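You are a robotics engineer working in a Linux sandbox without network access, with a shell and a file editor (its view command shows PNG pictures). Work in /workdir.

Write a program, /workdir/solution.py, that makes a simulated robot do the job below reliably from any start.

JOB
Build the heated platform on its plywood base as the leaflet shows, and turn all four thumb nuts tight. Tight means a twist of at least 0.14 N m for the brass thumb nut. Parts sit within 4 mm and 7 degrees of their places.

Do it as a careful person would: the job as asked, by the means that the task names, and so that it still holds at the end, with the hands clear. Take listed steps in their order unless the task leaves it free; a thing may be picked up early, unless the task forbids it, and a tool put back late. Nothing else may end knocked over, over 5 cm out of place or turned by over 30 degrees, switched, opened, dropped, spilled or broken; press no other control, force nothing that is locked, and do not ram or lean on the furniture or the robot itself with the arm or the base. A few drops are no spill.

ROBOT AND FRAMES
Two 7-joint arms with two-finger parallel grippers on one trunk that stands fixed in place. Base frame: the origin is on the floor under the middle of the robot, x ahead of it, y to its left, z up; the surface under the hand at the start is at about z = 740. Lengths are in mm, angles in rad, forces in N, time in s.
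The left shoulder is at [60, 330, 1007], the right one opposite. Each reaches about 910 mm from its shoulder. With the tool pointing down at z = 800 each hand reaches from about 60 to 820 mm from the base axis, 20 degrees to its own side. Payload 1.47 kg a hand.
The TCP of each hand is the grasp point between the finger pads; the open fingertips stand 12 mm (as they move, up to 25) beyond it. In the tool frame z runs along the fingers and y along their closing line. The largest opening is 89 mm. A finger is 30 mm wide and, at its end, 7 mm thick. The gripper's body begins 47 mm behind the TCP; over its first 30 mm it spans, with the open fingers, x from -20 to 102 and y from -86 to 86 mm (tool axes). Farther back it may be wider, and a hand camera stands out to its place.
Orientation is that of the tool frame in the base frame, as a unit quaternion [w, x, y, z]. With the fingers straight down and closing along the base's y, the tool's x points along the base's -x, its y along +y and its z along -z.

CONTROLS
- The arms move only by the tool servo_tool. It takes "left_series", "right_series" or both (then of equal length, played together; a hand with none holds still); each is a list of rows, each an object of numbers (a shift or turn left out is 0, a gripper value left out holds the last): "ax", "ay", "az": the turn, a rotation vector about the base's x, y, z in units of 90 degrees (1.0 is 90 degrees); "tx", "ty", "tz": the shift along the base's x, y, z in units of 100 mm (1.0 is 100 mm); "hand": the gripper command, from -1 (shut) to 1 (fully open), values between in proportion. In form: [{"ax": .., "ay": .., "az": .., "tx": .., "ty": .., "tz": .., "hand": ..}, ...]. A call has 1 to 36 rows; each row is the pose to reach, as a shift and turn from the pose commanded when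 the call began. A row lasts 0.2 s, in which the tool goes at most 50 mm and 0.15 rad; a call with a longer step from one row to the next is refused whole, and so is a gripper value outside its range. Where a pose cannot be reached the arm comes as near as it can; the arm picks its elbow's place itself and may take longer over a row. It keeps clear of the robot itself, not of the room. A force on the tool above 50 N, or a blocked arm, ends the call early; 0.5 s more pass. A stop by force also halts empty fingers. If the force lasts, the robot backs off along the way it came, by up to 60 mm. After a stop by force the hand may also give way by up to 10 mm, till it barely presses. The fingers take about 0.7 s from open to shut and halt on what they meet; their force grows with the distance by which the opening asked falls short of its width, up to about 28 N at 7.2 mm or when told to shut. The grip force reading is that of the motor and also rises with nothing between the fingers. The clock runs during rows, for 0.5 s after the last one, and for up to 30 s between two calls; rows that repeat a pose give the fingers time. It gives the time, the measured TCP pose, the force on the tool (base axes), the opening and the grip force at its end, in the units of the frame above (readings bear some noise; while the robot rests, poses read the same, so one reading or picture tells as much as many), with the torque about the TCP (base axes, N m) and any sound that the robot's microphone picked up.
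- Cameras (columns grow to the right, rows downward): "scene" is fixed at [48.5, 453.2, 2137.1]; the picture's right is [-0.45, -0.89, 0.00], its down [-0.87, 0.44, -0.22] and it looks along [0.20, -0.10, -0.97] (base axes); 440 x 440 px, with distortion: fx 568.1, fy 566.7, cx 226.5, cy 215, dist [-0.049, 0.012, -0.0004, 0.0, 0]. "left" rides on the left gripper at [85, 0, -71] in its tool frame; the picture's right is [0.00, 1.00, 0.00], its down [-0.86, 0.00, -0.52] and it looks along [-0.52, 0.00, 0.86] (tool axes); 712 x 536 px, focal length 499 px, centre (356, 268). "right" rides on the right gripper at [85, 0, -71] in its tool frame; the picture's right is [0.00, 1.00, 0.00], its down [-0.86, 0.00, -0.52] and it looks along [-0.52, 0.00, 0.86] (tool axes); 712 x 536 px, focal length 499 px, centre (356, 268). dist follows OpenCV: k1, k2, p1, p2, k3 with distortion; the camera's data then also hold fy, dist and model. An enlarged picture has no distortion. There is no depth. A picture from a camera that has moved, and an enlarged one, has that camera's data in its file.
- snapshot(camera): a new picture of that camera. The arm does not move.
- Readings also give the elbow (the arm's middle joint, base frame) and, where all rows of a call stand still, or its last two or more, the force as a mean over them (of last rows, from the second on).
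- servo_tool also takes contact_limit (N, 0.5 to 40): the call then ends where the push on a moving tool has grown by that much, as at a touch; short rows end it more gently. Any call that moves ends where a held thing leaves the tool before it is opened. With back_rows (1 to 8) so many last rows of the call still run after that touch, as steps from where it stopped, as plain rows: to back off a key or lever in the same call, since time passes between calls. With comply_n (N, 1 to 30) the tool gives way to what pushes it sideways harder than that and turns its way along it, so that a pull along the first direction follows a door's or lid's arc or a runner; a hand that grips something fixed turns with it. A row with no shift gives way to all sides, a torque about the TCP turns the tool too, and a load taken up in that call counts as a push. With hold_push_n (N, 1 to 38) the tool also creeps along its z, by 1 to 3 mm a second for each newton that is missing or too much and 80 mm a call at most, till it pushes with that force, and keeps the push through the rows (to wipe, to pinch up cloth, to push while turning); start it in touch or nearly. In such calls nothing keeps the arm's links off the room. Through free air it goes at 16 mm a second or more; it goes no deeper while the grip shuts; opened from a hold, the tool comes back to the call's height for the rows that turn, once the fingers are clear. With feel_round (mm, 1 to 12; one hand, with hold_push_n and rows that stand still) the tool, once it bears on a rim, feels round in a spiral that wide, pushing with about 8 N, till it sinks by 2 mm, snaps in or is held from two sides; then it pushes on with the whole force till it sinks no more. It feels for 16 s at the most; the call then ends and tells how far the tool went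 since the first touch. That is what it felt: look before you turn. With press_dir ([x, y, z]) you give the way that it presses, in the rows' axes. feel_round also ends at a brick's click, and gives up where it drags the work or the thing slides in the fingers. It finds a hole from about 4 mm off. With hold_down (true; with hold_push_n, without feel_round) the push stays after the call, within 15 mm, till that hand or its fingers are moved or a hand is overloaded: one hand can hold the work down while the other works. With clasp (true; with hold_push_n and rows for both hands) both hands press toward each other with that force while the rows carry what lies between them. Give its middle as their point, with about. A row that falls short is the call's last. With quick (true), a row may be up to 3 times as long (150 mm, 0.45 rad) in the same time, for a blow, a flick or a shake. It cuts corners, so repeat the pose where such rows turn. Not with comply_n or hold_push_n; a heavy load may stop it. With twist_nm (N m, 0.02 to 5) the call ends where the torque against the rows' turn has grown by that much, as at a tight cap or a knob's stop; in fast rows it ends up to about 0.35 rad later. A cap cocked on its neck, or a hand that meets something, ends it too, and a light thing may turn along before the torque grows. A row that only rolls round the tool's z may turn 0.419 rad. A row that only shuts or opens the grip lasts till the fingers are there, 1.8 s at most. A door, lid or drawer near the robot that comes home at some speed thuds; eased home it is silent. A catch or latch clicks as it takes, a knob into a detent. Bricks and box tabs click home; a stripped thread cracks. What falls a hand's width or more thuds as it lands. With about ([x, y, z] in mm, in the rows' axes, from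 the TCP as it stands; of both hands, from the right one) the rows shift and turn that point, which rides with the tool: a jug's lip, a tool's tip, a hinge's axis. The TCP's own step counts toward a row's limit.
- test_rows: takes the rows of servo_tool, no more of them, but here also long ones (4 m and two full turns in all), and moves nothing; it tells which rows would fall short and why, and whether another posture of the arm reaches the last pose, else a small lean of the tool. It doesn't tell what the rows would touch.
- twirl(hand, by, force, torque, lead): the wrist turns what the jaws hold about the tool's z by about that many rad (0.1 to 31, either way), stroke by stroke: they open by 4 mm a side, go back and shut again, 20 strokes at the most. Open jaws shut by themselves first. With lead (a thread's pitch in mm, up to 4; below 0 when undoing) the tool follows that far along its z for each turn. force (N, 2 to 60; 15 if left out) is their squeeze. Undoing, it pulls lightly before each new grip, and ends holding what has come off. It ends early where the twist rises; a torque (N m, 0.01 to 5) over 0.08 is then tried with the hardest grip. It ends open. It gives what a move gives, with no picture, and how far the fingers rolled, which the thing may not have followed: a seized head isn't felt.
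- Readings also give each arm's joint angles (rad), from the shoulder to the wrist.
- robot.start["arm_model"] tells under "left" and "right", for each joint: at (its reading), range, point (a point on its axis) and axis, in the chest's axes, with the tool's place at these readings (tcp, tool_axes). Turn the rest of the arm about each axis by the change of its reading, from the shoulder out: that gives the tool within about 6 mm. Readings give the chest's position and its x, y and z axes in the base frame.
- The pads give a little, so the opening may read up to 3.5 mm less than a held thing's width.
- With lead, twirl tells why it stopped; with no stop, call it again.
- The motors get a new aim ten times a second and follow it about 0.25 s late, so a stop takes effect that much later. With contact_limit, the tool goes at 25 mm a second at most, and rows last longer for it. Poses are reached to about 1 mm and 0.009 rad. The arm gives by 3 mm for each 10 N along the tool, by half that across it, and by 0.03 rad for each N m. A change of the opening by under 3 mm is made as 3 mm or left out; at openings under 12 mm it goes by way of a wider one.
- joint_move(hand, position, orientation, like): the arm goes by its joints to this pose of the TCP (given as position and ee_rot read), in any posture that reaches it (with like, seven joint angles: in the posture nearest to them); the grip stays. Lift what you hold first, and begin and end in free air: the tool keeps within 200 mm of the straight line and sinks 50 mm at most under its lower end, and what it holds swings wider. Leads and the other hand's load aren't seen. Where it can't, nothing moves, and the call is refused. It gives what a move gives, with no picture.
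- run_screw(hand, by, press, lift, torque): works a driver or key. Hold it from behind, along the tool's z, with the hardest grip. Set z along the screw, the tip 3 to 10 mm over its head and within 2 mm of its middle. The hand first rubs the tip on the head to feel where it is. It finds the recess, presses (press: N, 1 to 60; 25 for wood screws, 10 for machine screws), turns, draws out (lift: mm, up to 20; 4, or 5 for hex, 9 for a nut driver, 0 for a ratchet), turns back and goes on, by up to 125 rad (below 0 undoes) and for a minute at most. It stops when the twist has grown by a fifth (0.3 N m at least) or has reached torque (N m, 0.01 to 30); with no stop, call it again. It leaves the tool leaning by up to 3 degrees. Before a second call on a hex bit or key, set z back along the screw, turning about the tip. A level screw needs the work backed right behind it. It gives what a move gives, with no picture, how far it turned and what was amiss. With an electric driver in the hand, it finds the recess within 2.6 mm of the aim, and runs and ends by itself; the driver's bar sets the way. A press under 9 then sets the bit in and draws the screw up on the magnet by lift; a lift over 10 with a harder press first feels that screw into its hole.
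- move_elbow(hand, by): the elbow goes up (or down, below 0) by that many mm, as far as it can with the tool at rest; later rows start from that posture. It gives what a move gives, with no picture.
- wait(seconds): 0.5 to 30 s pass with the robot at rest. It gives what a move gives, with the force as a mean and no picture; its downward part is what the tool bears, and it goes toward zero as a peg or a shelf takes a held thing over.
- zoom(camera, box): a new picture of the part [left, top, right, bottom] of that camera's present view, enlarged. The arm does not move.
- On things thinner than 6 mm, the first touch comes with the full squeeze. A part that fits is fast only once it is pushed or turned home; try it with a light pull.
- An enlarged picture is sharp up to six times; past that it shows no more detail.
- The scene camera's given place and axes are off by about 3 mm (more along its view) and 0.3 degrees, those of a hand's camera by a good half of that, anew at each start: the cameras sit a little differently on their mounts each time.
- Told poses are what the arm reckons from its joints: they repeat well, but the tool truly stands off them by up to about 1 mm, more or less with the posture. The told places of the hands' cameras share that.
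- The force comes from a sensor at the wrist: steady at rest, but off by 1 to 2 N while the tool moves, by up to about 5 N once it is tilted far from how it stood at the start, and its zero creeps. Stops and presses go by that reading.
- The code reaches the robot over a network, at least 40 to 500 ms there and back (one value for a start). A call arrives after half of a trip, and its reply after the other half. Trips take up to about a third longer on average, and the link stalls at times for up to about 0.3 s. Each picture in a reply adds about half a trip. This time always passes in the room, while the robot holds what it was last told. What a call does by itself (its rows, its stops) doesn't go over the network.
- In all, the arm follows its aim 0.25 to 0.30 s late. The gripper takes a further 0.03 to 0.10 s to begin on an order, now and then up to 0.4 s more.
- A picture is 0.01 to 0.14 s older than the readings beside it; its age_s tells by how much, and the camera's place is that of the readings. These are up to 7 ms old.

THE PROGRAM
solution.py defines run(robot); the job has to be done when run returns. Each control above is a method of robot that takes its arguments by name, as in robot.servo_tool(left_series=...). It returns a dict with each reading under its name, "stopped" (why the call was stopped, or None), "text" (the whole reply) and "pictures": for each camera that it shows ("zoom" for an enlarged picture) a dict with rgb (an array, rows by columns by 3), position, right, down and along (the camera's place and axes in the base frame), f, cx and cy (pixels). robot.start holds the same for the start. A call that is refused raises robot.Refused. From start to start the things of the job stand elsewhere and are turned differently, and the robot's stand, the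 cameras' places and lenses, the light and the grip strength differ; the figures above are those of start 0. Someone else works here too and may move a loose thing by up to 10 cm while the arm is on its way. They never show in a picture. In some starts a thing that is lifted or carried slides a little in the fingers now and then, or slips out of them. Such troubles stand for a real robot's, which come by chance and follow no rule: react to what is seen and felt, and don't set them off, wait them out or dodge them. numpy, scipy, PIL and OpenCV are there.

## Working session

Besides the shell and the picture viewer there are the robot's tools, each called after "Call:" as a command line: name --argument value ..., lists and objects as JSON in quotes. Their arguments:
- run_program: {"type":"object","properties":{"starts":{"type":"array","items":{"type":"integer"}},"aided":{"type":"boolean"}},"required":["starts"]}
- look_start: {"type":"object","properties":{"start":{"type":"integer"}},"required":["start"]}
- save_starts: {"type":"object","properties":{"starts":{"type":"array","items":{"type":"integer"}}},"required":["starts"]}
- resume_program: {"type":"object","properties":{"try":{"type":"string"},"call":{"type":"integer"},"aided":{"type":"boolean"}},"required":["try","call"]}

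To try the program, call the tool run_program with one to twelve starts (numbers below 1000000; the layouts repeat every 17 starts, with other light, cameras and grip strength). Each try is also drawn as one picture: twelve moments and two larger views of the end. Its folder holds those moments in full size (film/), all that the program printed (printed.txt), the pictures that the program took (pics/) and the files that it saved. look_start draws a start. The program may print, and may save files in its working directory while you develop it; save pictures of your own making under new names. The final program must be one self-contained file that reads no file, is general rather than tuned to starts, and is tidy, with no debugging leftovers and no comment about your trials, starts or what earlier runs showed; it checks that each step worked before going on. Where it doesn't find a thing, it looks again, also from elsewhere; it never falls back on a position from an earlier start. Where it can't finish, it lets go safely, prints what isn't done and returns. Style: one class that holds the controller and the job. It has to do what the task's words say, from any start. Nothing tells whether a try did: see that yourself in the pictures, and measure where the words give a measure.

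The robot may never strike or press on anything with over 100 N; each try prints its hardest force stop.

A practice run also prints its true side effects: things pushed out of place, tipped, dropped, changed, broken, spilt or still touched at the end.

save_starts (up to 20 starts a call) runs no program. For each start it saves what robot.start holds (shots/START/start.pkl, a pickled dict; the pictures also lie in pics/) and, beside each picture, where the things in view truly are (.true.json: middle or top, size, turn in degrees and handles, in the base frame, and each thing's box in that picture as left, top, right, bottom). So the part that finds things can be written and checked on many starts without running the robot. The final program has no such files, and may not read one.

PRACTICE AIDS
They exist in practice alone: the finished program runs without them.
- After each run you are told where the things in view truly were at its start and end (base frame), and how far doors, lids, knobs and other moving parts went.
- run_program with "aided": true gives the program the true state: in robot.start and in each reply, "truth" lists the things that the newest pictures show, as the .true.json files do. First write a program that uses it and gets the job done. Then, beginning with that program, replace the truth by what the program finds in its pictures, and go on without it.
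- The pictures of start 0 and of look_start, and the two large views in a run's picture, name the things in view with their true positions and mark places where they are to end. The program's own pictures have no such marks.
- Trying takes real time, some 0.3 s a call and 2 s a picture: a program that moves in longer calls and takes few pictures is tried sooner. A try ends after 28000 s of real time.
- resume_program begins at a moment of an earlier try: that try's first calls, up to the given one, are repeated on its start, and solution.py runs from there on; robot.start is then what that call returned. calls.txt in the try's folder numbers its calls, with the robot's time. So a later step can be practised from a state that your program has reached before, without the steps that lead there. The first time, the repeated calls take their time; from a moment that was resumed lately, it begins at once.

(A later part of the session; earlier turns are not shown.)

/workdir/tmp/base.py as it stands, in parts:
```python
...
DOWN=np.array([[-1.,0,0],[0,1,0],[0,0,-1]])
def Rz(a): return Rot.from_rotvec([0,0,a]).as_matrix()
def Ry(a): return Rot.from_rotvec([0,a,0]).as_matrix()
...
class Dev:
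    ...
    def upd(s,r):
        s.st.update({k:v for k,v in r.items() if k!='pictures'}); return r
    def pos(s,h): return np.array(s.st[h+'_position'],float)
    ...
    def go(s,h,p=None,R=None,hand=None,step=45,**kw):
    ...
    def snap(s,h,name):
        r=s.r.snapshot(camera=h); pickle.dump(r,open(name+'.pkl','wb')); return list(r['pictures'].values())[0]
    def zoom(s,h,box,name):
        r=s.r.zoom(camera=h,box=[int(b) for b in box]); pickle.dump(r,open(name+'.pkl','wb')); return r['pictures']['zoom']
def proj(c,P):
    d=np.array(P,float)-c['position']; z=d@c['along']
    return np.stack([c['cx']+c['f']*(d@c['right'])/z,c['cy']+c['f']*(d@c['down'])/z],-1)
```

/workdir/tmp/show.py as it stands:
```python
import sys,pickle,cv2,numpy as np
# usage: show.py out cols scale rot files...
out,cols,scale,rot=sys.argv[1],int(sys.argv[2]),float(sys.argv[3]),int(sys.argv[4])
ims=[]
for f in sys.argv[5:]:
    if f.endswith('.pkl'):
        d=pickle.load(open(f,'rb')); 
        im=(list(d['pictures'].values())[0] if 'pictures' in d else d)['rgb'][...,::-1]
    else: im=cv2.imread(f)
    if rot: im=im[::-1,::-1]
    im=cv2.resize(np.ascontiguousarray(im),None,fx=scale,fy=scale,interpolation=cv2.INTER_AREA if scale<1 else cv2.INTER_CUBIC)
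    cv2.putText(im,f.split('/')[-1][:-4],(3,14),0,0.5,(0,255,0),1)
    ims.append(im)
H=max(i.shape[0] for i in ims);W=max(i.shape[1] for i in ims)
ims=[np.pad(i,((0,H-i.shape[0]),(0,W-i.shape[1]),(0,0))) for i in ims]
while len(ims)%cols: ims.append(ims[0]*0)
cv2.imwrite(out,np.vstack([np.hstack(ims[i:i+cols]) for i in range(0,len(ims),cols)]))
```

View /workdir/tmp/a.png

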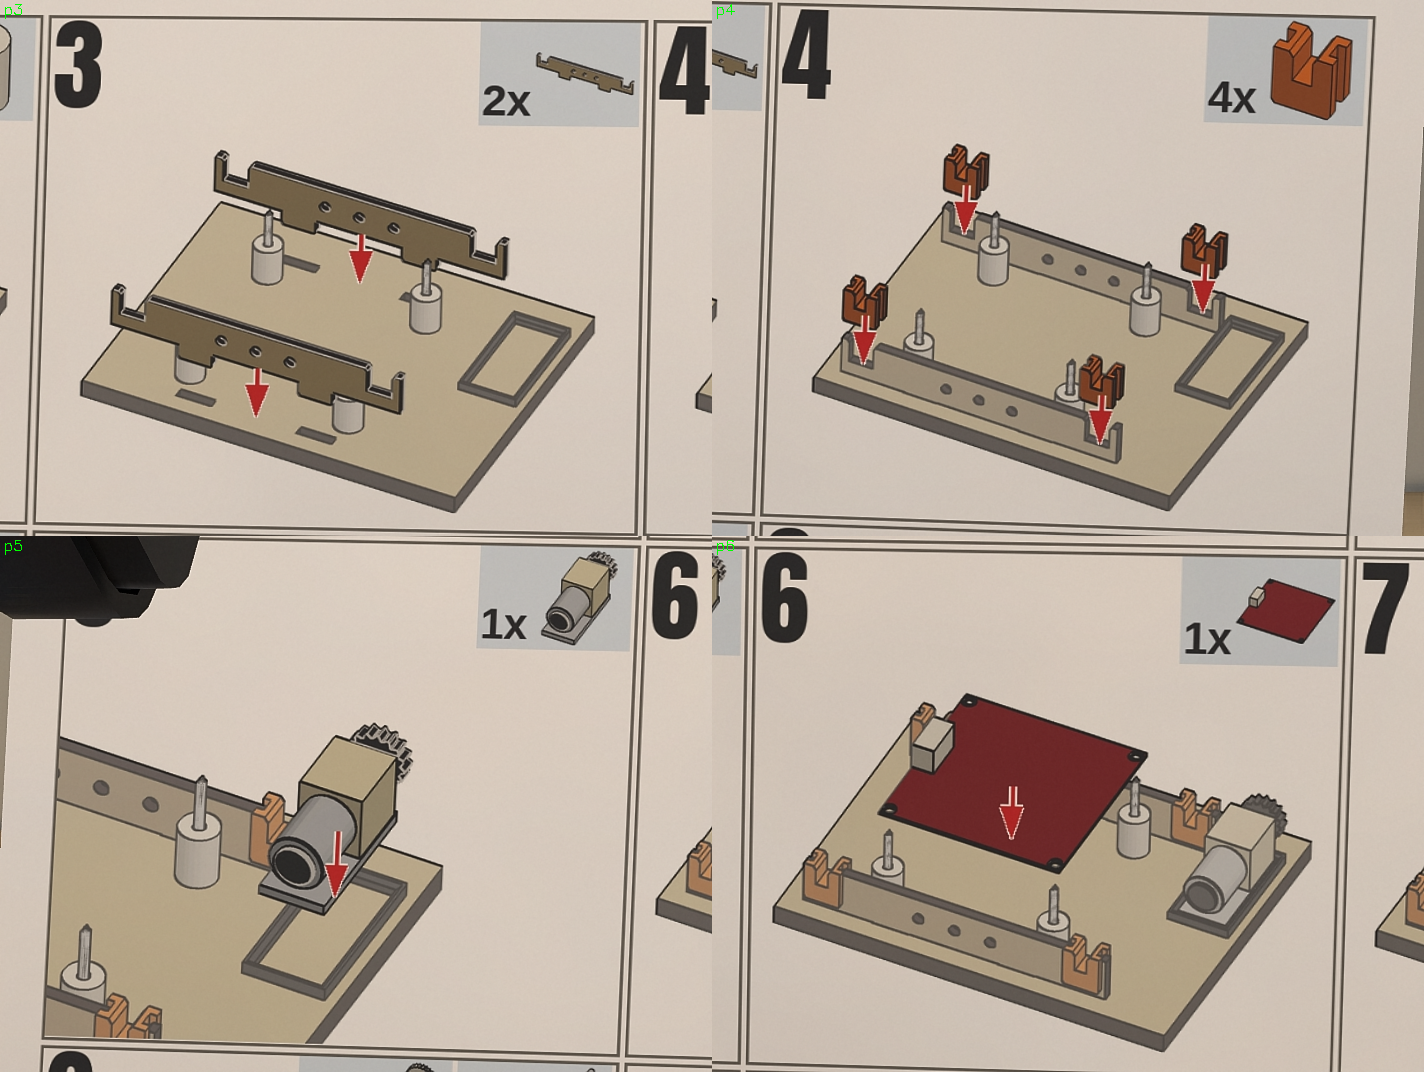

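View /workdir/tmp/b.png

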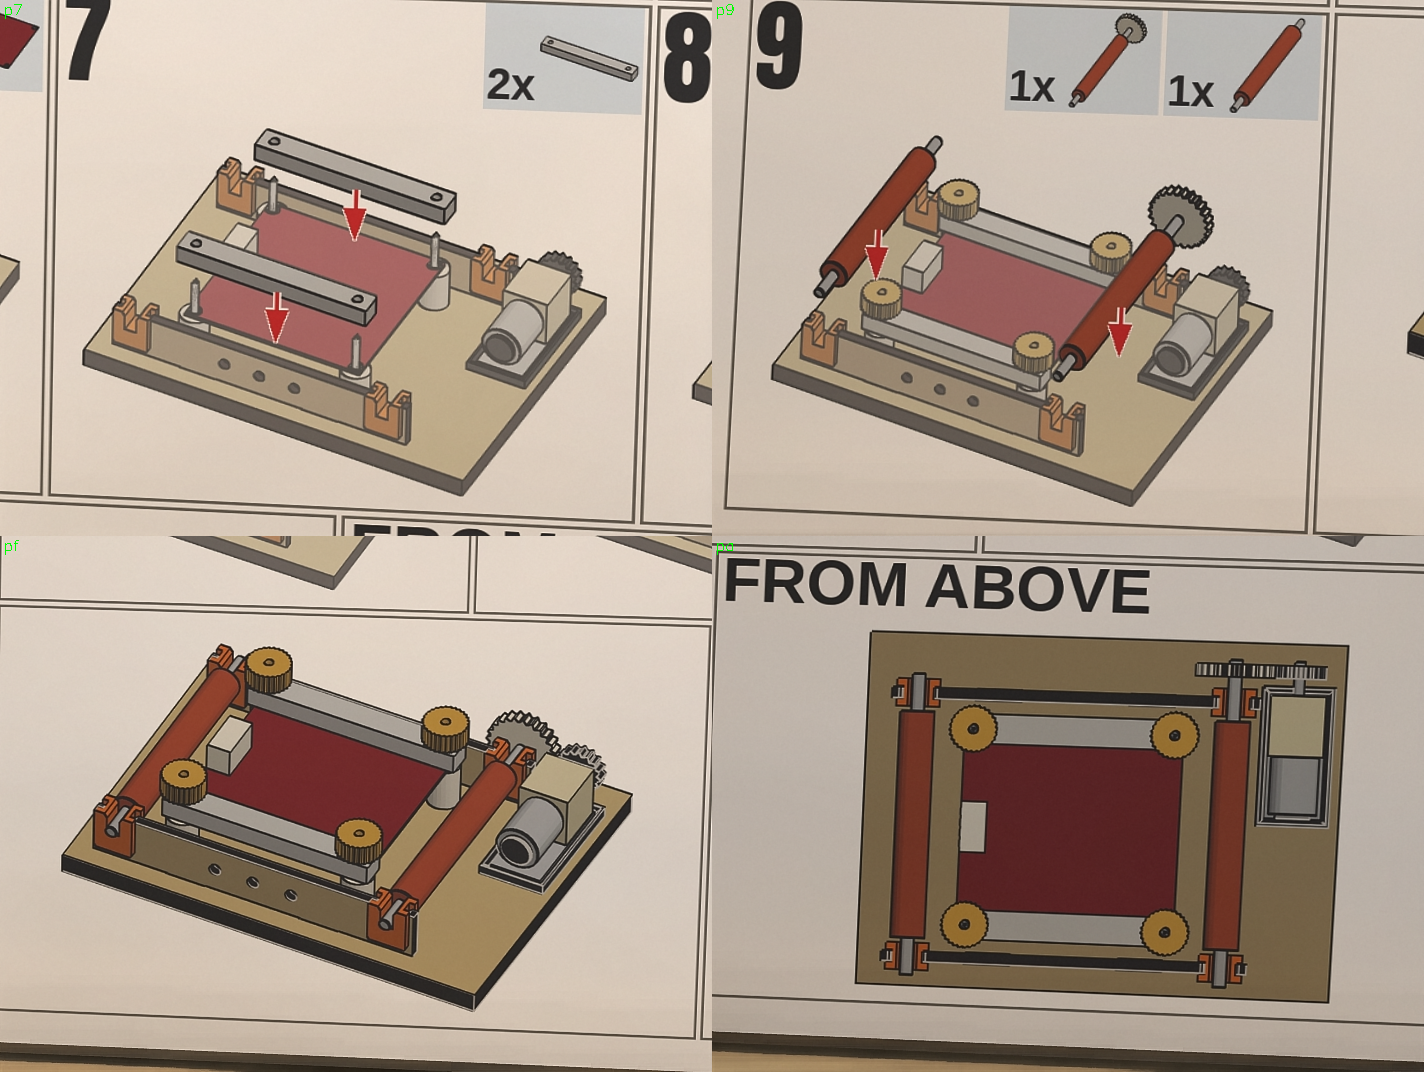

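```bash
cd /workdir; python3 tmp/show.py tmp/a.png 2 1 1 runs/005_start0/{basez,wallz,gearz,cradz,motorz,motor3z}.pkl;python3 tmp/show.py tmp/b.png 2 1 1 runs/005_start0/{nutz,heaterz,blockz,block2z,block3z,barz}.pkl
```

```text
(no output)
```

View /workdir/tmp/a.png

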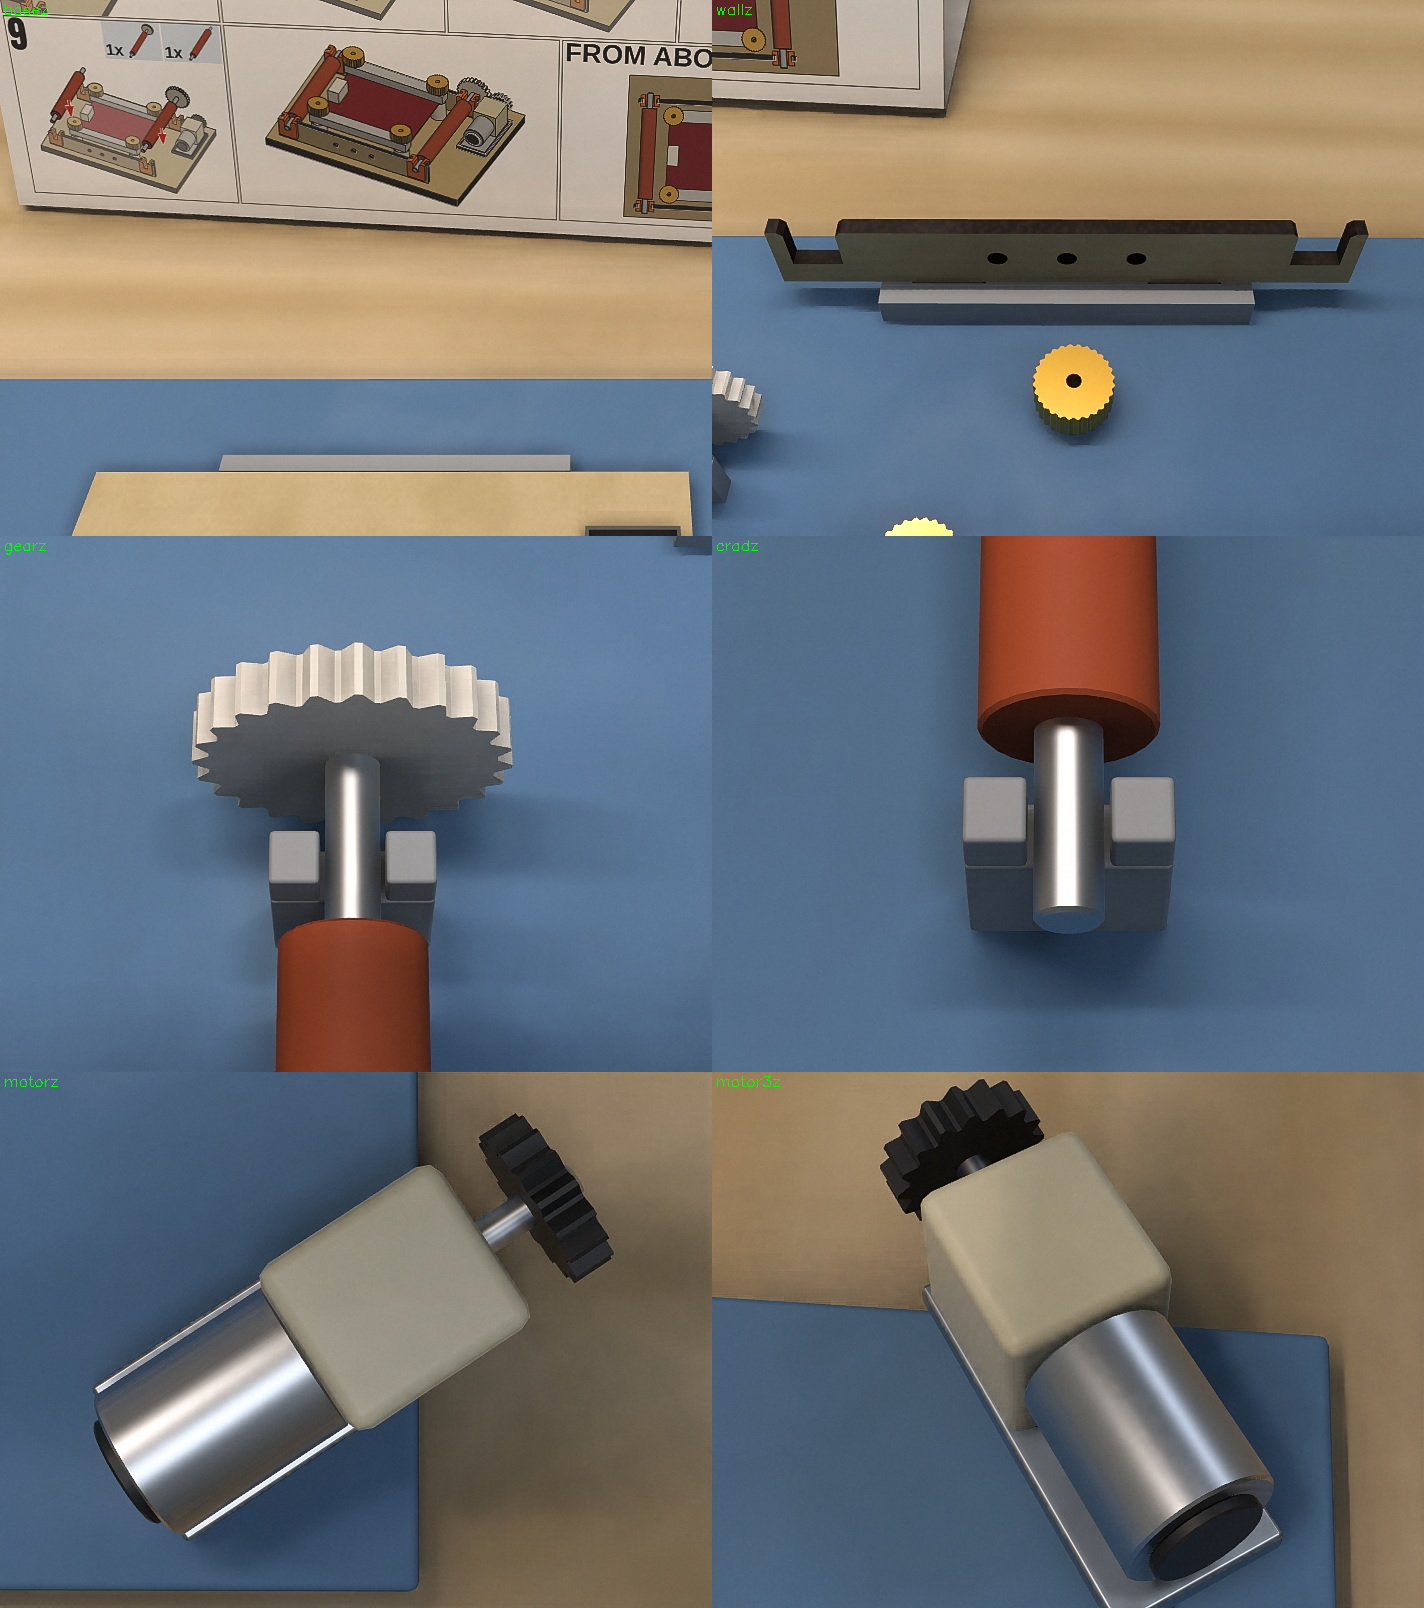

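View /workdir/tmp/b.png

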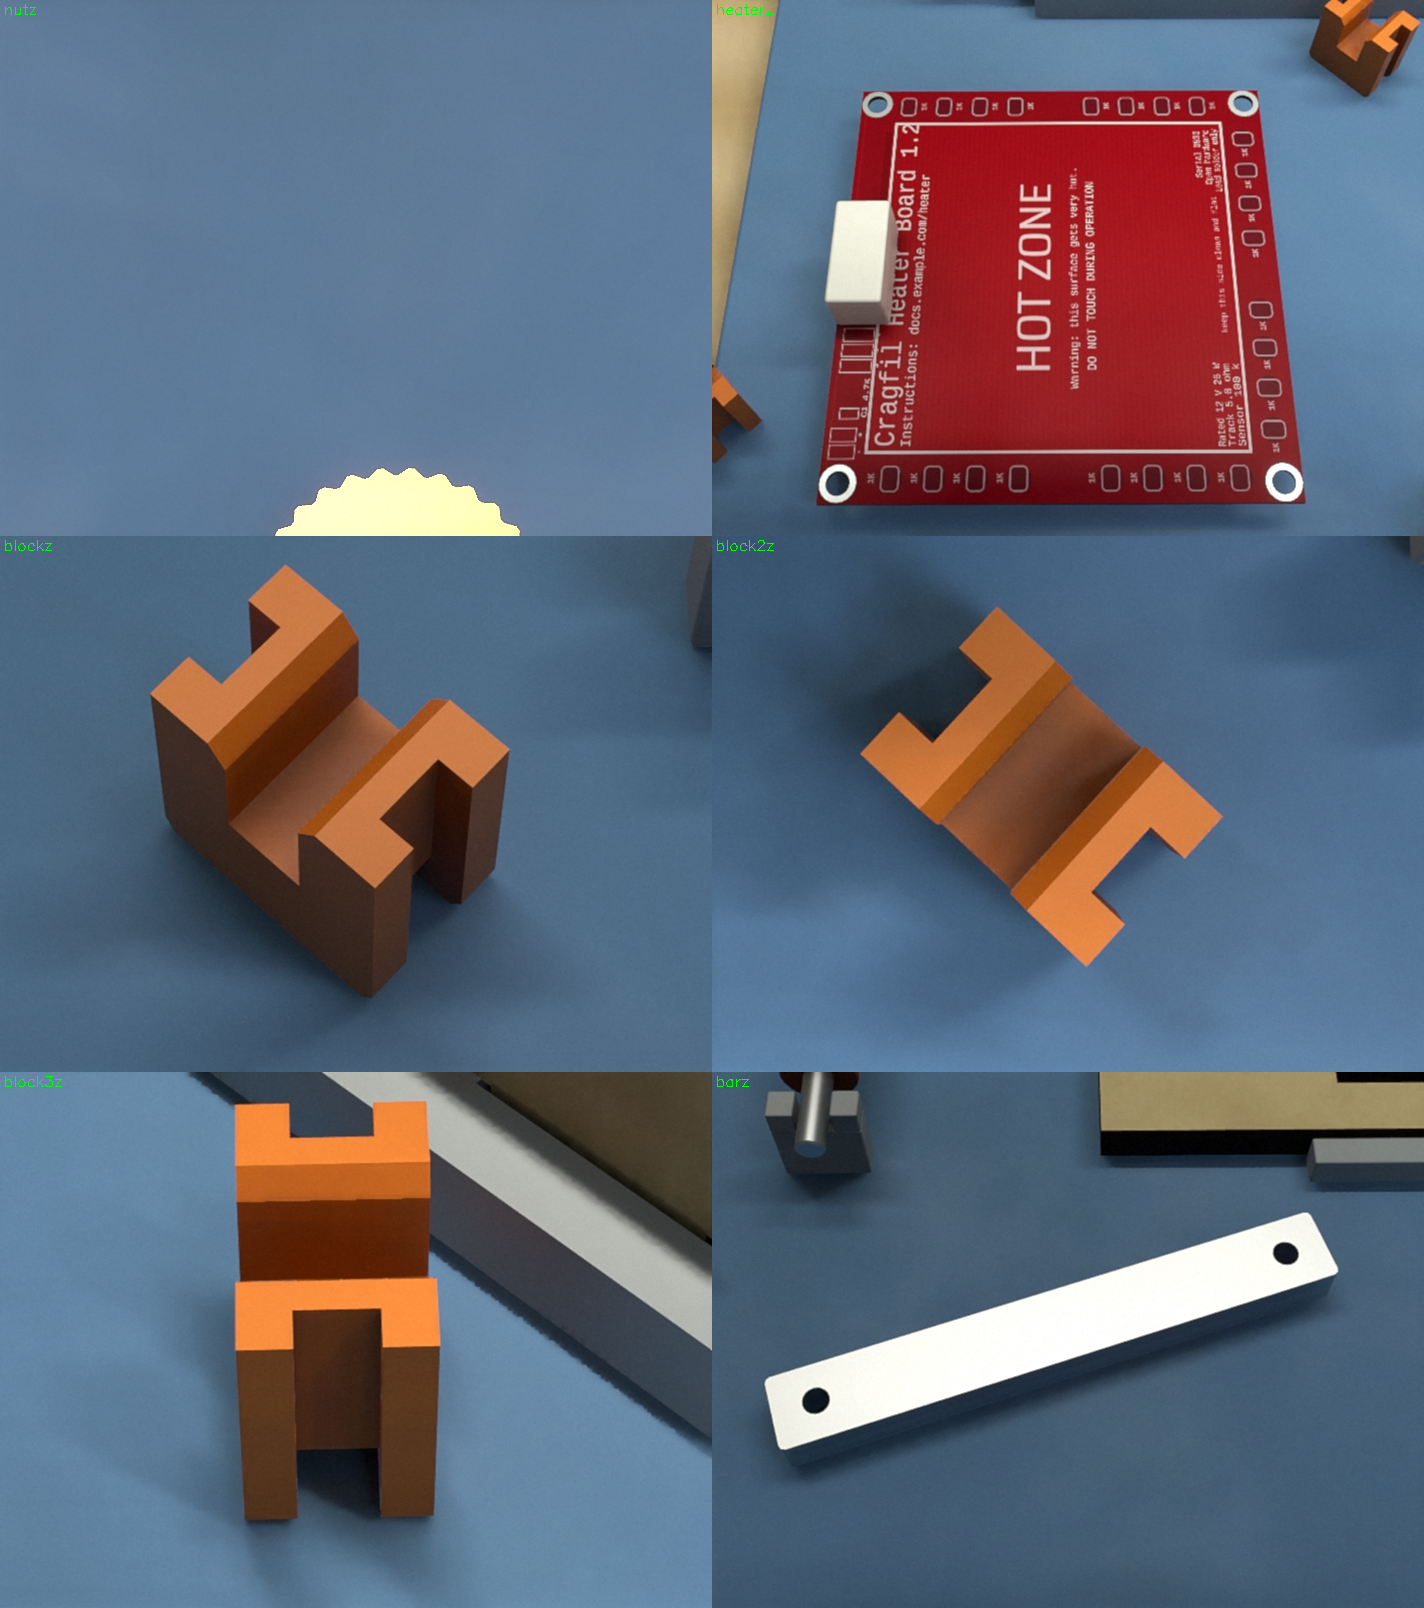

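```bash
cd /workdir
cat tmp/base.py > solution.py; cat >> solution.py <<'E'
import time
def run(robot):
    d=Dev(robot)
    t0=time.time()
    def jm(h,p,R,like=None):
        x,y,z,w=Rot.from_matrix(R).as_quat()
        kw={} if like is None else dict(like=like)
        try:
            r=d.upd(robot.joint_move(hand=h,position=list(map(float,p)),orientation=[w,x,y,z],**kw))
            print('jm',p,r['time_s'],r[h+'_position'],r[h+'_ee_rot'],r[h+'_joint angles'],r['stopped'])
        except robot.Refused as e: print('refused',e)
    d.go('right',[350,-300,1050],DOWN)
    jm('left',[420,290,1000],Rz(1.57)@DOWN,[0,0,0,1.9,0,1.2,1.57])
    print(d.st['text'])
    # small moves
    for dp in [(0,0,0),(1,0,0),(1,0,0),(0.3,0,0),(0.3,0,0),(-0.3,0,0),(-0.3,0,0),(0,0.5,0),(0,-0.5,0),(0,0,-20),(0,0,-20),(0,0,0),(0,0,40),(10,0,0),(-10,0,0)]:
        p0=d.pos('left');R0=d.rot('left')
        r=d.upd(robot.servo_tool(left_series=[dict(tx=dp[0]/100,ty=dp[1]/100,tz=dp[2]/100)]*2))
        print(dp,np.round(d.pos('left')-p0,2),d.pos('left'),r['left_ee_rot'],r['left_force'],r['time_s'],round(time.time()-t0,1))
    print(robot.test_rows(left_series=[dict(tx=2),dict(tx=5)]))
    # rolls over the base
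    for k,yaw in enumerate([0.5,1.57,2.6,3.14,3.7,4.7,5.6]):
        d.go('left',[420,290,950],Rz(yaw)@DOWN)
        d.snap('left',f'roll{k}')
        c=pickle.load(open(f'roll{k}.pkl','rb'))['pictures']['left']
        pickle.dump(d.st,open(f'st{k}.pkl','wb'))
    print(round(time.time()-t0,1))
    def look(h,P,name,tilt=0.0,yaw=0.0,dist=200,w=130,more=()):
        R=Rz(yaw)@Ry(tilt)@DOWN
        along=R@np.array([-0.52,0,0.855]); down=R@np.array([-0.855,0,-0.52])
        cam=np.array(P)-(along-0.15*down)*dist
        d.go(h,cam-R@np.array([85,0,-71]),R)
        c=d.snap(h,name)
        for i,Q in enumerate(more):
            u,v=proj(c,Q); d.zoom(h,[max(u-w,0),max(v-w*.75,0),min(u+w,712),min(v+w*.75,536)],name+f'z{i}')
    pts=[[466,346,775],[466,254,775],[374,346,775],[374,254,775],[455,200,760]]
    look('left',[420,290,760],'baseA',0.45,4.71,290,75,pts)
    look('left',[420,290,760],'baseB',-0.3,3.14,290,75,pts)
    look('left',[420,290,760],'baseC',-0.3,1.57,290,75,pts)
    print(round(time.time()-t0,1))
E
```

```text
(no output)
```

Call:
run_program --starts '[0,12]'

```text
start 0: the program ran to its end; ended at 50 s after 53 calls; force stops 0; side effects: none; picture: runs/006_start0/film.png
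truly, at the start (base frame, mm): platform wall middle [531.0, 552.0, 767.0], turned -90.0 degrees; clamp bar middle [304.0, 407.0, 755.0], turned -72.0 degrees; idler roller middle [408.0, 455.0, 769.0], turned -90.0 degrees; platform wall middle [531.0, 28.0, 767.0], turned -90.0 degrees; clamp bar middle [285.0, 214.0, 755.0], turned -90.0 degrees; geared roller middle [413.0, 125.0, 769.0], turned -90.0 degrees; nylon spacer middle [357.0, 628.0, 761.0], turned 17.0 degrees; bearing block middle [505.0, 521.0, 761.0], turned 44.0 degrees; nylon spacer middle [310.0, 591.0, 761.0], turned 28.0 degrees; bearing block middle [355.0, 665.0, 761.0], turned -53.0 degrees; nylon spacer middle [308.0, 637.0, 761.0], turned -30.0 degrees; bearing block middle [411.0, 678.0, 761.0], turned 46.0 degrees; nylon spacer middle [381.0, 513.0, 761.0], turned 33.0 degrees; bearing block middle [327.0, 491.0, 761.0], turned -133.0 degrees; platform heater middle [439.0, 600.0, 768.0], turned -90.0 degrees; roller motor middle [291.0, -90.0, 765.0], turned -147.0 degrees
truly, at the end (base frame, mm): platform wall middle [531.0, 552.0, 767.0], turned -90.0 degrees; clamp bar middle [304.0, 407.0, 755.0], turned -72.0 degrees; idler roller middle [408.0, 455.0, 769.0], turned -90.0 degrees; platform wall middle [531.0, 28.0, 767.0], turned -90.0 degrees; clamp bar middle [285.0, 214.0, 755.0], turned -90.0 degrees; geared roller middle [413.0, 125.0, 769.0], turned -90.0 degrees; nylon spacer middle [357.0, 628.0, 761.0], turned 17.0 degrees; bearing block middle [505.0, 521.0, 761.0], turned 44.0 degrees; nylon spacer middle [310.0, 591.0, 761.0], turned 28.0 degrees; bearing block middle [355.0, 665.0, 761.0], turned -53.0 degrees; nylon spacer middle [308.0, 637.0, 761.0],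 turned -30.0 degrees; bearing block middle [411.0, 678.0, 761.0], turned 46.0 degrees; nylon spacer middle [381.0, 513.0, 761.0], turned 33.0 degrees; bearing block middle [327.0, 491.0, 761.0], turned -133.0 degrees; platform heater middle [439.0, 600.0, 768.0], turned -90.0 degrees; roller motor middle [291.0, -90.0, 765.0], turned -147.0 degrees
 289.8 1000.3] [-0.002, 0.708, -0.706, 0.001] [0.1, 0.3, -0.2] 16.2 18.3
(0, 0, -20) [ -0.6   0.5 -20. ] [421.7 290.3 980.3] [-0.002, 0.708, -0.706, 0.001] [0.0, 0.2, 0.1] 17.3 19.3
(0, 0, -20) [ -0.1  -0.2 -20.4] [421.6 290.1 959.9] [-0.002, 0.708, -0.706, 0.001] [0.2, 0.3, -0.1] 18.3 20.9
(0, 0, 0) [0.  0.  0.2] [421.6 290.1 960.1] [-0.002, 0.708, -0.706, 0.001] [0.2, 0.3, -0.1] 19.3 21.7
(0, 0, 40) [ 0.1 -0.5 39.8] [421.7 289.6 999.9] [-0.002, 0.708, -0.706, 0.001] [0.2, 0.1, 0.1] 20.4 23.1
(10, 0, 0) [10.4  0.7  0.2] [ 432.1  290.3 1000.1] [-0.002, 0.708, -0.706, 0.001] [0.1, 0.2, 0.1] 21.4 24.2
(-10, 0, 0) [-10.4   0.2  -0.3] [421.7 290.5 999.8] [-0.002, 0.708, -0.706, 0.001] [0.1, 0.2, 0.2] 22.4 25.7
{'stopped': None, 'text': 'left hand would fall short: row 2 (row 2: the arm is stretched; short by 186.0 mm and 0.0 rad; no clear posture reaches the last pose from here)', 'left hand would fall short': 'row 2 (row 2: the arm is stretched; short by 186.0 mm and 0.0 rad; no clear posture reaches the last pose from here)', 'pictures': {}}
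go left [420, 290, 950] -> [419.7, 289.1, 950.4] [-0.002, -0.246, 0.969, 0.0] None [1.969, -1.716, -0.948, 2.29, -1.241, 2.129, -1.478]
go left [420, 290, 950] -> [420.9, 289.9, 949.5] [-0.001, -0.707, 0.707, 0.003] None [1.883, -1.593, -1.007, 2.299, -1.187, 2.002, -0.454]
go left [420, 290, 950] -> [419.5, 290.5, 950.2] [-0.001, 0.963, -0.27, 0.0] None [1.791, -1.456, -1.049, 2.318, -1.119, 1.862, 0.518]
go left [420, 290, 950] -> [420.8, 290.0, 950.4] [-0.003, 1.0, -0.001, 0.0] None [1.745, -1.368, -1.072, 2.32, -1.075, 1.782, 1.028]
go left [420, 290, 950] -> [419.8, 290.3, 949.6] [0.001, 0.961, 0.277, 0.001] None [1.688, -1.286, -1.087, 2.335, -1.03, 1.696, 1.55]
go left [420, 290, 950] -> [419.6, 289.8, 950.0] [0.001, 0.711, 0.703, -0.002] None [1.585, -1.103, -1.101, 2.353, -0.918, 1.539, 2.459]
go left [420, 290, 950] -> [420.3, 289.7, 950.1] [-0.002, 0.335, 0.942, 0.004] None [1.241, -0.653, -0.974, 2.398, -0.574, 1.215, 3.061]
56.0
go left [419.85416117 228.95364304 952.14550473] -> [419.7, 229.2, 952.4] [-0.156, 0.69, 0.689, 0.154] None [1.461, -0.241, -0.897, 2.241, -0.56, 1.37, 2.377]
go left [506.3066468  289.86254329 942.20240882] -> [506.1, 289.8, 941.3] [0.002, 0.989, 0.001, -0.149] None [2.072, -0.684, -1.696, 1.815, -0.546, 1.557, 0.541]
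go left [419.93127162 203.69327111 942.20240882] -> [419.6, 203.7, 942.9] [0.105, -0.696, 0.703, 0.103] None [2.032, -0.836, -1.234, 2.213, -0.92, 1.632, -0.421]
84.4

start 12: the program ran to its end; ended at 78 s after 53 calls; force stops 0; side effects: none; picture: runs/006_start12/film.png
truly, at the start (base frame, mm): platform wall middle [531.0, 552.0, 767.0], turned -90.0 degrees; clamp bar middle [270.0, 440.0, 755.0], turned 50.0 degrees; idler roller middle [408.0, 455.0, 769.0], turned -90.0 degrees; platform wall middle [531.0, 28.0, 767.0], turned -90.0 degrees; clamp bar middle [285.0, 214.0, 755.0], turned -90.0 degrees; geared roller middle [413.0, 125.0, 769.0], turned -90.0 degrees; nylon spacer middle [327.0, 635.0, 761.0], turned -14.0 degrees; bearing block middle [473.0, 525.0, 761.0], turned -90.0 degrees; nylon spacer middle [364.0, 671.0, 761.0], turned 49.0 degrees; bearing block middle [441.0, 493.0, 761.0], turned -147.0 degrees; nylon spacer middle [289.0, 635.0, 761.0], turned -90.0 degrees; bearing block middle [363.0, 515.0, 761.0], turned -1.0 degrees; nylon spacer middle [332.0, 582.0, 761.0], turned -128.0 degrees; bearing block middle [321.0, 542.0, 761.0], turned 35.0 degrees; platform heater middle [439.0, 600.0, 768.0], turned -90.0 degrees; roller motor middle [360.0, -108.0, 764.0], turned 25.0 degrees
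truly, at the end (base frame, mm): platform wall middle [531.0, 552.0, 767.0], turned -90.0 degrees; clamp bar middle [270.0, 440.0, 755.0], turned 50.0 degrees; idler roller middle [408.0, 455.0, 769.0], turned -90.0 degrees; platform wall middle [531.0, 28.0, 767.0], turned -90.0 degrees; clamp bar middle [285.0, 214.0, 755.0], turned -90.0 degrees; geared roller middle [413.0, 125.0, 769.0], turned -90.0 degrees; nylon spacer middle [327.0, 635.0, 761.0], turned -14.0 degrees; bearing block middle [473.0, 525.0, 761.0], turned -90.0 degrees; nylon spacer middle [364.0, 671.0, 761.0], turned 49.0 degrees; bearing block middle [441.0, 493.0, 761.0], turned -147.0 degrees; nylon spacer middle [289.0, 635.0, 761.0], turned -90.0 degrees; bearing block middle [363.0, 515.0, 761.0], turned -1.0 degrees; nylon spacer middle [332.0, 582.0, 761.0], turned -128.0 degrees; bearing block middle [321.0, 542.0, 761.0], turned 35.0 degrees; platform heater middle [439.0, 600.0, 768.0], turned -90.0 degrees; roller motor middle [360.0, -108.0, 764.0], turned 25.0 degrees
.7] [0.002, -0.706, 0.708, 0.001] [0.2, 0.1, 0.2] 20.4 21.9
(0, 0, -20) [  0.2  -0.3 -19.4] [422.6 289.7 980.3] [0.001, -0.707, 0.708, 0.0] [0.1, 0.2, 0.1] 21.8 23.3
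(0, 0, -20) [ -0.7  -0.3 -20.6] [421.9 289.4 959.7] [0.002, -0.706, 0.708, 0.001] [0.1, 0.0, 0.2] 23.3 25.2
(0, 0, 0) [0.1 0.  0.2] [422.  289.4 959.9] [0.002, -0.706, 0.708, 0.0] [0.2, 0.1, 0.3] 24.8 27.5
(0, 0, 40) [-0.3  0.5 40.3] [ 421.7  289.9 1000.2] [0.001, -0.706, 0.708, 0.0] [0.5, 0.3, 0.2] 26.3 30.2
(10, 0, 0) [10.1 -0.2 -0.3] [431.8 289.7 999.9] [0.001, -0.706, 0.708, 0.001] [0.0, 0.1, 0.0] 27.7 32.6
(-10, 0, 0) [-9.5  0.3 -0.1] [422.3 290.  999.8] [0.001, -0.706, 0.708, 0.0] [0.3, 0.0, 0.1] 29.1 34.7
{'stopped': None, 'text': 'left hand would fall short: row 2 (row 2: joint 1 at its end (1 is at the shoulder); short by 186.0 mm and 0.0 rad; no clear posture reaches the last pose from here)', 'left hand would fall short': 'row 2 (row 2: joint 1 at its end (1 is at the shoulder); short by 186.0 mm and 0.0 rad; no clear posture reaches the last pose from here)', 'pictures': {}}
go left [420, 290, 950] -> [419.6, 290.0, 950.1] [0.001, -0.247, 0.969, 0.0] None [1.963, -1.717, -0.948, 2.295, -1.244, 2.128, -1.478]
go left [420, 290, 950] -> [419.8, 289.8, 950.3] [0.001, 0.708, -0.707, 0.001] None [1.878, -1.595, -1.004, 2.302, -1.183, 1.998, -0.45]
go left [420, 290, 950] -> [420.5, 290.3, 950.1] [0.002, 0.964, -0.267, -0.001] None [1.792, -1.457, -1.052, 2.311, -1.115, 1.861, 0.52]
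go left [420, 290, 950] -> [419.4, 289.7, 949.4] [-0.002, 1.0, 0.0, 0.001] None [1.744, -1.374, -1.07, 2.327, -1.079, 1.784, 1.031]
go left [420, 290, 950] -> [420.6, 290.1, 950.2] [0.0, 0.961, 0.276, 0.0] None [1.693, -1.285, -1.087, 2.33, -1.03, 1.7, 1.55]
go left [420, 290, 950] -> [419.9, 290.3, 950.4] [0.0, 0.712, 0.702, 0.001] None [1.583, -1.105, -1.1, 2.353, -0.922, 1.541, 2.456]
go left [420, 290, 950] -> [419.6, 289.5, 949.6] [0.0, 0.335, 0.942, -0.001] None [1.241, -0.661, -0.977, 2.403, -0.572, 1.211, 3.06]
69.7
go left [419.85416117 228.95364304 952.14550473] -> [420.0, 228.9, 952.1] [-0.156, 0.69, 0.689, 0.158] None [1.477, -0.244, -0.908, 2.243, -0.571, 1.368, 2.386]
go left [506.3066468  289.86254329 942.20240882] -> [506.7, 289.7, 942.0] [-0.001, 0.989, -0.004, -0.149] None [2.075, -0.691, -1.693, 1.812, -0.555, 1.566, 0.541]
go left [419.93127162 203.69327111 942.20240882] -> [419.1, 204.6, 942.4] [-0.103, 0.699, -0.699, -0.106] None [2.04, -0.843, -1.239, 2.208, -0.922, 1.644, -0.41]
114.0
```

```bash
cd /workdir; cat runs/006_start0/printed.txt | head -60
```

```text
go right [350, -300, 1050] -> [349.4, -300.1, 1050.1] [0.0, -0.001, 1.0, 0.001] None [0.503, -0.684, -0.286, 2.368, -0.18, 1.44, -2.841]
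jm [420, 290, 1000] 7.0 [420.0, 289.6, 1000.3] [-0.002, 0.707, -0.707, 0.001] [1.911, -1.487, -0.918, 2.201, -1.082, 2.026, -0.459] None
time_s: 7.0
left_position: [420.0, 289.6, 1000.3]
left_ee_rot: [-0.002, 0.707, -0.707, 0.001]
left_force: [0.2, 0.0, 0.0]
left_wrist_torque: [0.0, 0.03, 0.0]
left_opening: 88.8
left_finger_force: 0.1
left_joint angles: [1.911, -1.487, -0.918, 2.201, -1.082, 2.026, -0.459]
left_elbow: [196.0, 588.8, 1063.8]
right_position: [349.4, -300.3, 1050.2]
right_ee_rot: [0.0, -0.001, 1.0, 0.0]
right_force: [0.2, 0.6, 0.1]
right_wrist_torque: [-0.09, 0.03, 0.0]
right_opening: 88.8
right_finger_force: 0.0
right_joint angles: [0.503, -0.684, -0.286, 2.367, -0.182, 1.44, -2.841]
right_elbow: [-60.9, -413.0, 1265.9]
chest position: [-0.1, -0.0, 1006.9]
chest axes: [[1.0, -0.0001, 0.0], [0.0001, 1.0, 0.0], [0.0, 0.0, 1.0]]
(0, 0, 0) [-0.1  0.3  0.2] [ 419.9  289.9 1000.5] [-0.002, 0.708, -0.706, 0.001] [0.1, 0.1, -0.1] 8.1 9.4
(1, 0, 0) [ 1.4  0.3 -0.3] [ 421.3  290.2 1000.2] [-0.002, 0.708, -0.706, 0.001] [0.1, 0.0, 0.0] 9.1 10.4
(1, 0, 0) [ 1.1 -0.4  0. ] [ 422.4  289.8 1000.2] [-0.002, 0.708, -0.706, 0.001] [0.0, 0.0, -0.1] 10.1 11.5
(0.3, 0, 0) [-0.1  0.   0.1] [ 422.3  289.8 1000.3] [-0.002, 0.708, -0.706, 0.001] [0.2, 0.2, -0.2] 11.1 12.5
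(0.3, 0, 0) [0. 0. 0.] [ 422.3  289.8 1000.3] [-0.002, 0.708, -0.706, 0.001] [0.0, 0.0, -0.1] 12.2 13.3
(-0.3, 0, 0) [0. 0. 0.] [ 422.3  289.8 1000.3] [-0.002, 0.708, -0.706, 0.001] [0.0, 0.0, 0.0] 13.2 15.0
(-0.3, 0, 0) [0. 0. 0.] [ 422.3  289.8 1000.3] [-0.002, 0.708, -0.706, 0.001] [0.1, 0.1, -0.1] 14.2 16.1
(0, 0.5, 0) [0. 0. 0.] [ 422.3  289.8 1000.3] [-0.002, 0.708, -0.706, 0.001] [0.1, 0.0, -0.1] 15.2 17.2
(0, -0.5, 0) [0. 0. 0.] [ 422.3  289.8 1000.3] [-0.002, 0.708, -0.706, 0.001] [0.1, 0.3, -0.2] 16.2 18.3
(0, 0, -20) [ -0.6   0.5 -20. ] [421.7 290.3 980.3] [-0.002, 0.708, -0.706, 0.001] [0.0, 0.2, 0.1] 17.3 19.3
(0, 0, -20) [ -0.1  -0.2 -20.4] [421.6 290.1 959.9] [-0.002, 0.708, -0.706, 0.001] [0.2, 0.3, -0.1] 18.3 20.9
(0, 0, 0) [0.  0.  0.2] [421.6 290.1 960.1] [-0.002, 0.708, -0.706, 0.001] [0.2, 0.3, -0.1] 19.3 21.7
(0, 0, 40) [ 0.1 -0.5 39.8] [421.7 289.6 999.9] [-0.002, 0.708, -0.706, 0.001] [0.2, 0.1, 0.1] 20.4 23.1
(10, 0, 0) [10.4  0.7  0.2] [ 432.1  290.3 1000.1] [-0.002, 0.708, -0.706, 0.001] [0.1, 0.2, 0.1] 21.4 24.2
(-10, 0, 0) [-10.4   0.2  -0.3] [421.7 290.5 999.8] [-0.002, 0.708, -0.706, 0.001] [0.1, 0.2, 0.2] 22.4 25.7
{'stopped': None, 'text': 'left hand would fall short: row 2 (row 2: the arm is stretched; short by 186.0 mm and 0.0 rad; no clear posture reaches the last pose from here)', 'left hand would fall short': 'row 2 (row 2: the arm is stretched; short by 186.0 mm and 0.0 rad; no clear posture reaches the last pose from here)', 'pictures': {}}
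go left [420, 290, 950] -> [419.7, 289.1, 950.4] [-0.002, -0.246, 0.969, 0.0] None [1.969, -1.716, -0.948, 2.29, -1.241, 2.129, -1.478]
go left [420, 290, 950] -> [420.9, 289.9, 949.5] [-0.001, -0.707, 0.707, 0.003] None [1.883, -1.593, -1.007, 2.299, -1.187, 2.002, -0.454]
go left [420, 290, 950] -> [419.5, 290.5, 950.2] [-0.001, 0.963, -0.27, 0.0] None [1.791, -1.456, -1.049, 2.318, -1.119, 1.862, 0.518]
go left [420, 290, 950] -> [420.8, 290.0, 950.4] [-0.003, 1.0, -0.001, 0.0] None [1.745, -1.368, -1.072, 2.32, -1.075, 1.782, 1.028]
go left [420, 290, 950] -> [419.8, 290.3, 949.6] [0.001, 0.961, 0.277, 0.001] None [1.688, -1.286, -1.087, 2.335, -1.03, 1.696, 1.55]
go left [420, 290, 950] -> [419.6, 289.8, 950.0] [0.001, 0.711, 0.703, -0.002] None [1.585, -1.103, -1.101, 2.353, -0.918, 1.539, 2.459]
go left [420, 290, 950] -> [420.3, 289.7, 950.1] [-0.002, 0.335, 0.942, 0.004] None [1.241, -0.653, -0.974, 2.398, -0.574, 1.215, 3.061]
56.0
go left [419.85416117 228.95364304 952.14550473] -> [419.7, 229.2, 952.4] [-0.156, 0.69, 0.689, 0.154] None [1.461, -0.241, -0.897, 2.241, -0.56, 1.37, 2.377]
go left [506.3066468  289.86254329 942.20240882] -> [506.1, 289.8, 941.3] [0.002, 0.989, 0.001, -0.149] None [2.072, -0.684, -1.696, 1.815, -0.546, 1.557, 0.541]
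go left [419.93127162 203.69327111 942.20240882] -> [419.6, 203.7, 942.9] [0.105, -0.696, 0.703, 0.103] None [2.032, -0.836, -1.234, 2.213, -0.92, 1.632, -0.421]
84.4
```

```bash
cd /workdir; python3 tmp/show.py tmp/a.png 2 1 0 runs/006_start12/{baseA,baseB,baseAz0,baseBz1,baseAz4,roll2}.pkl
```

```text
(no output)
```

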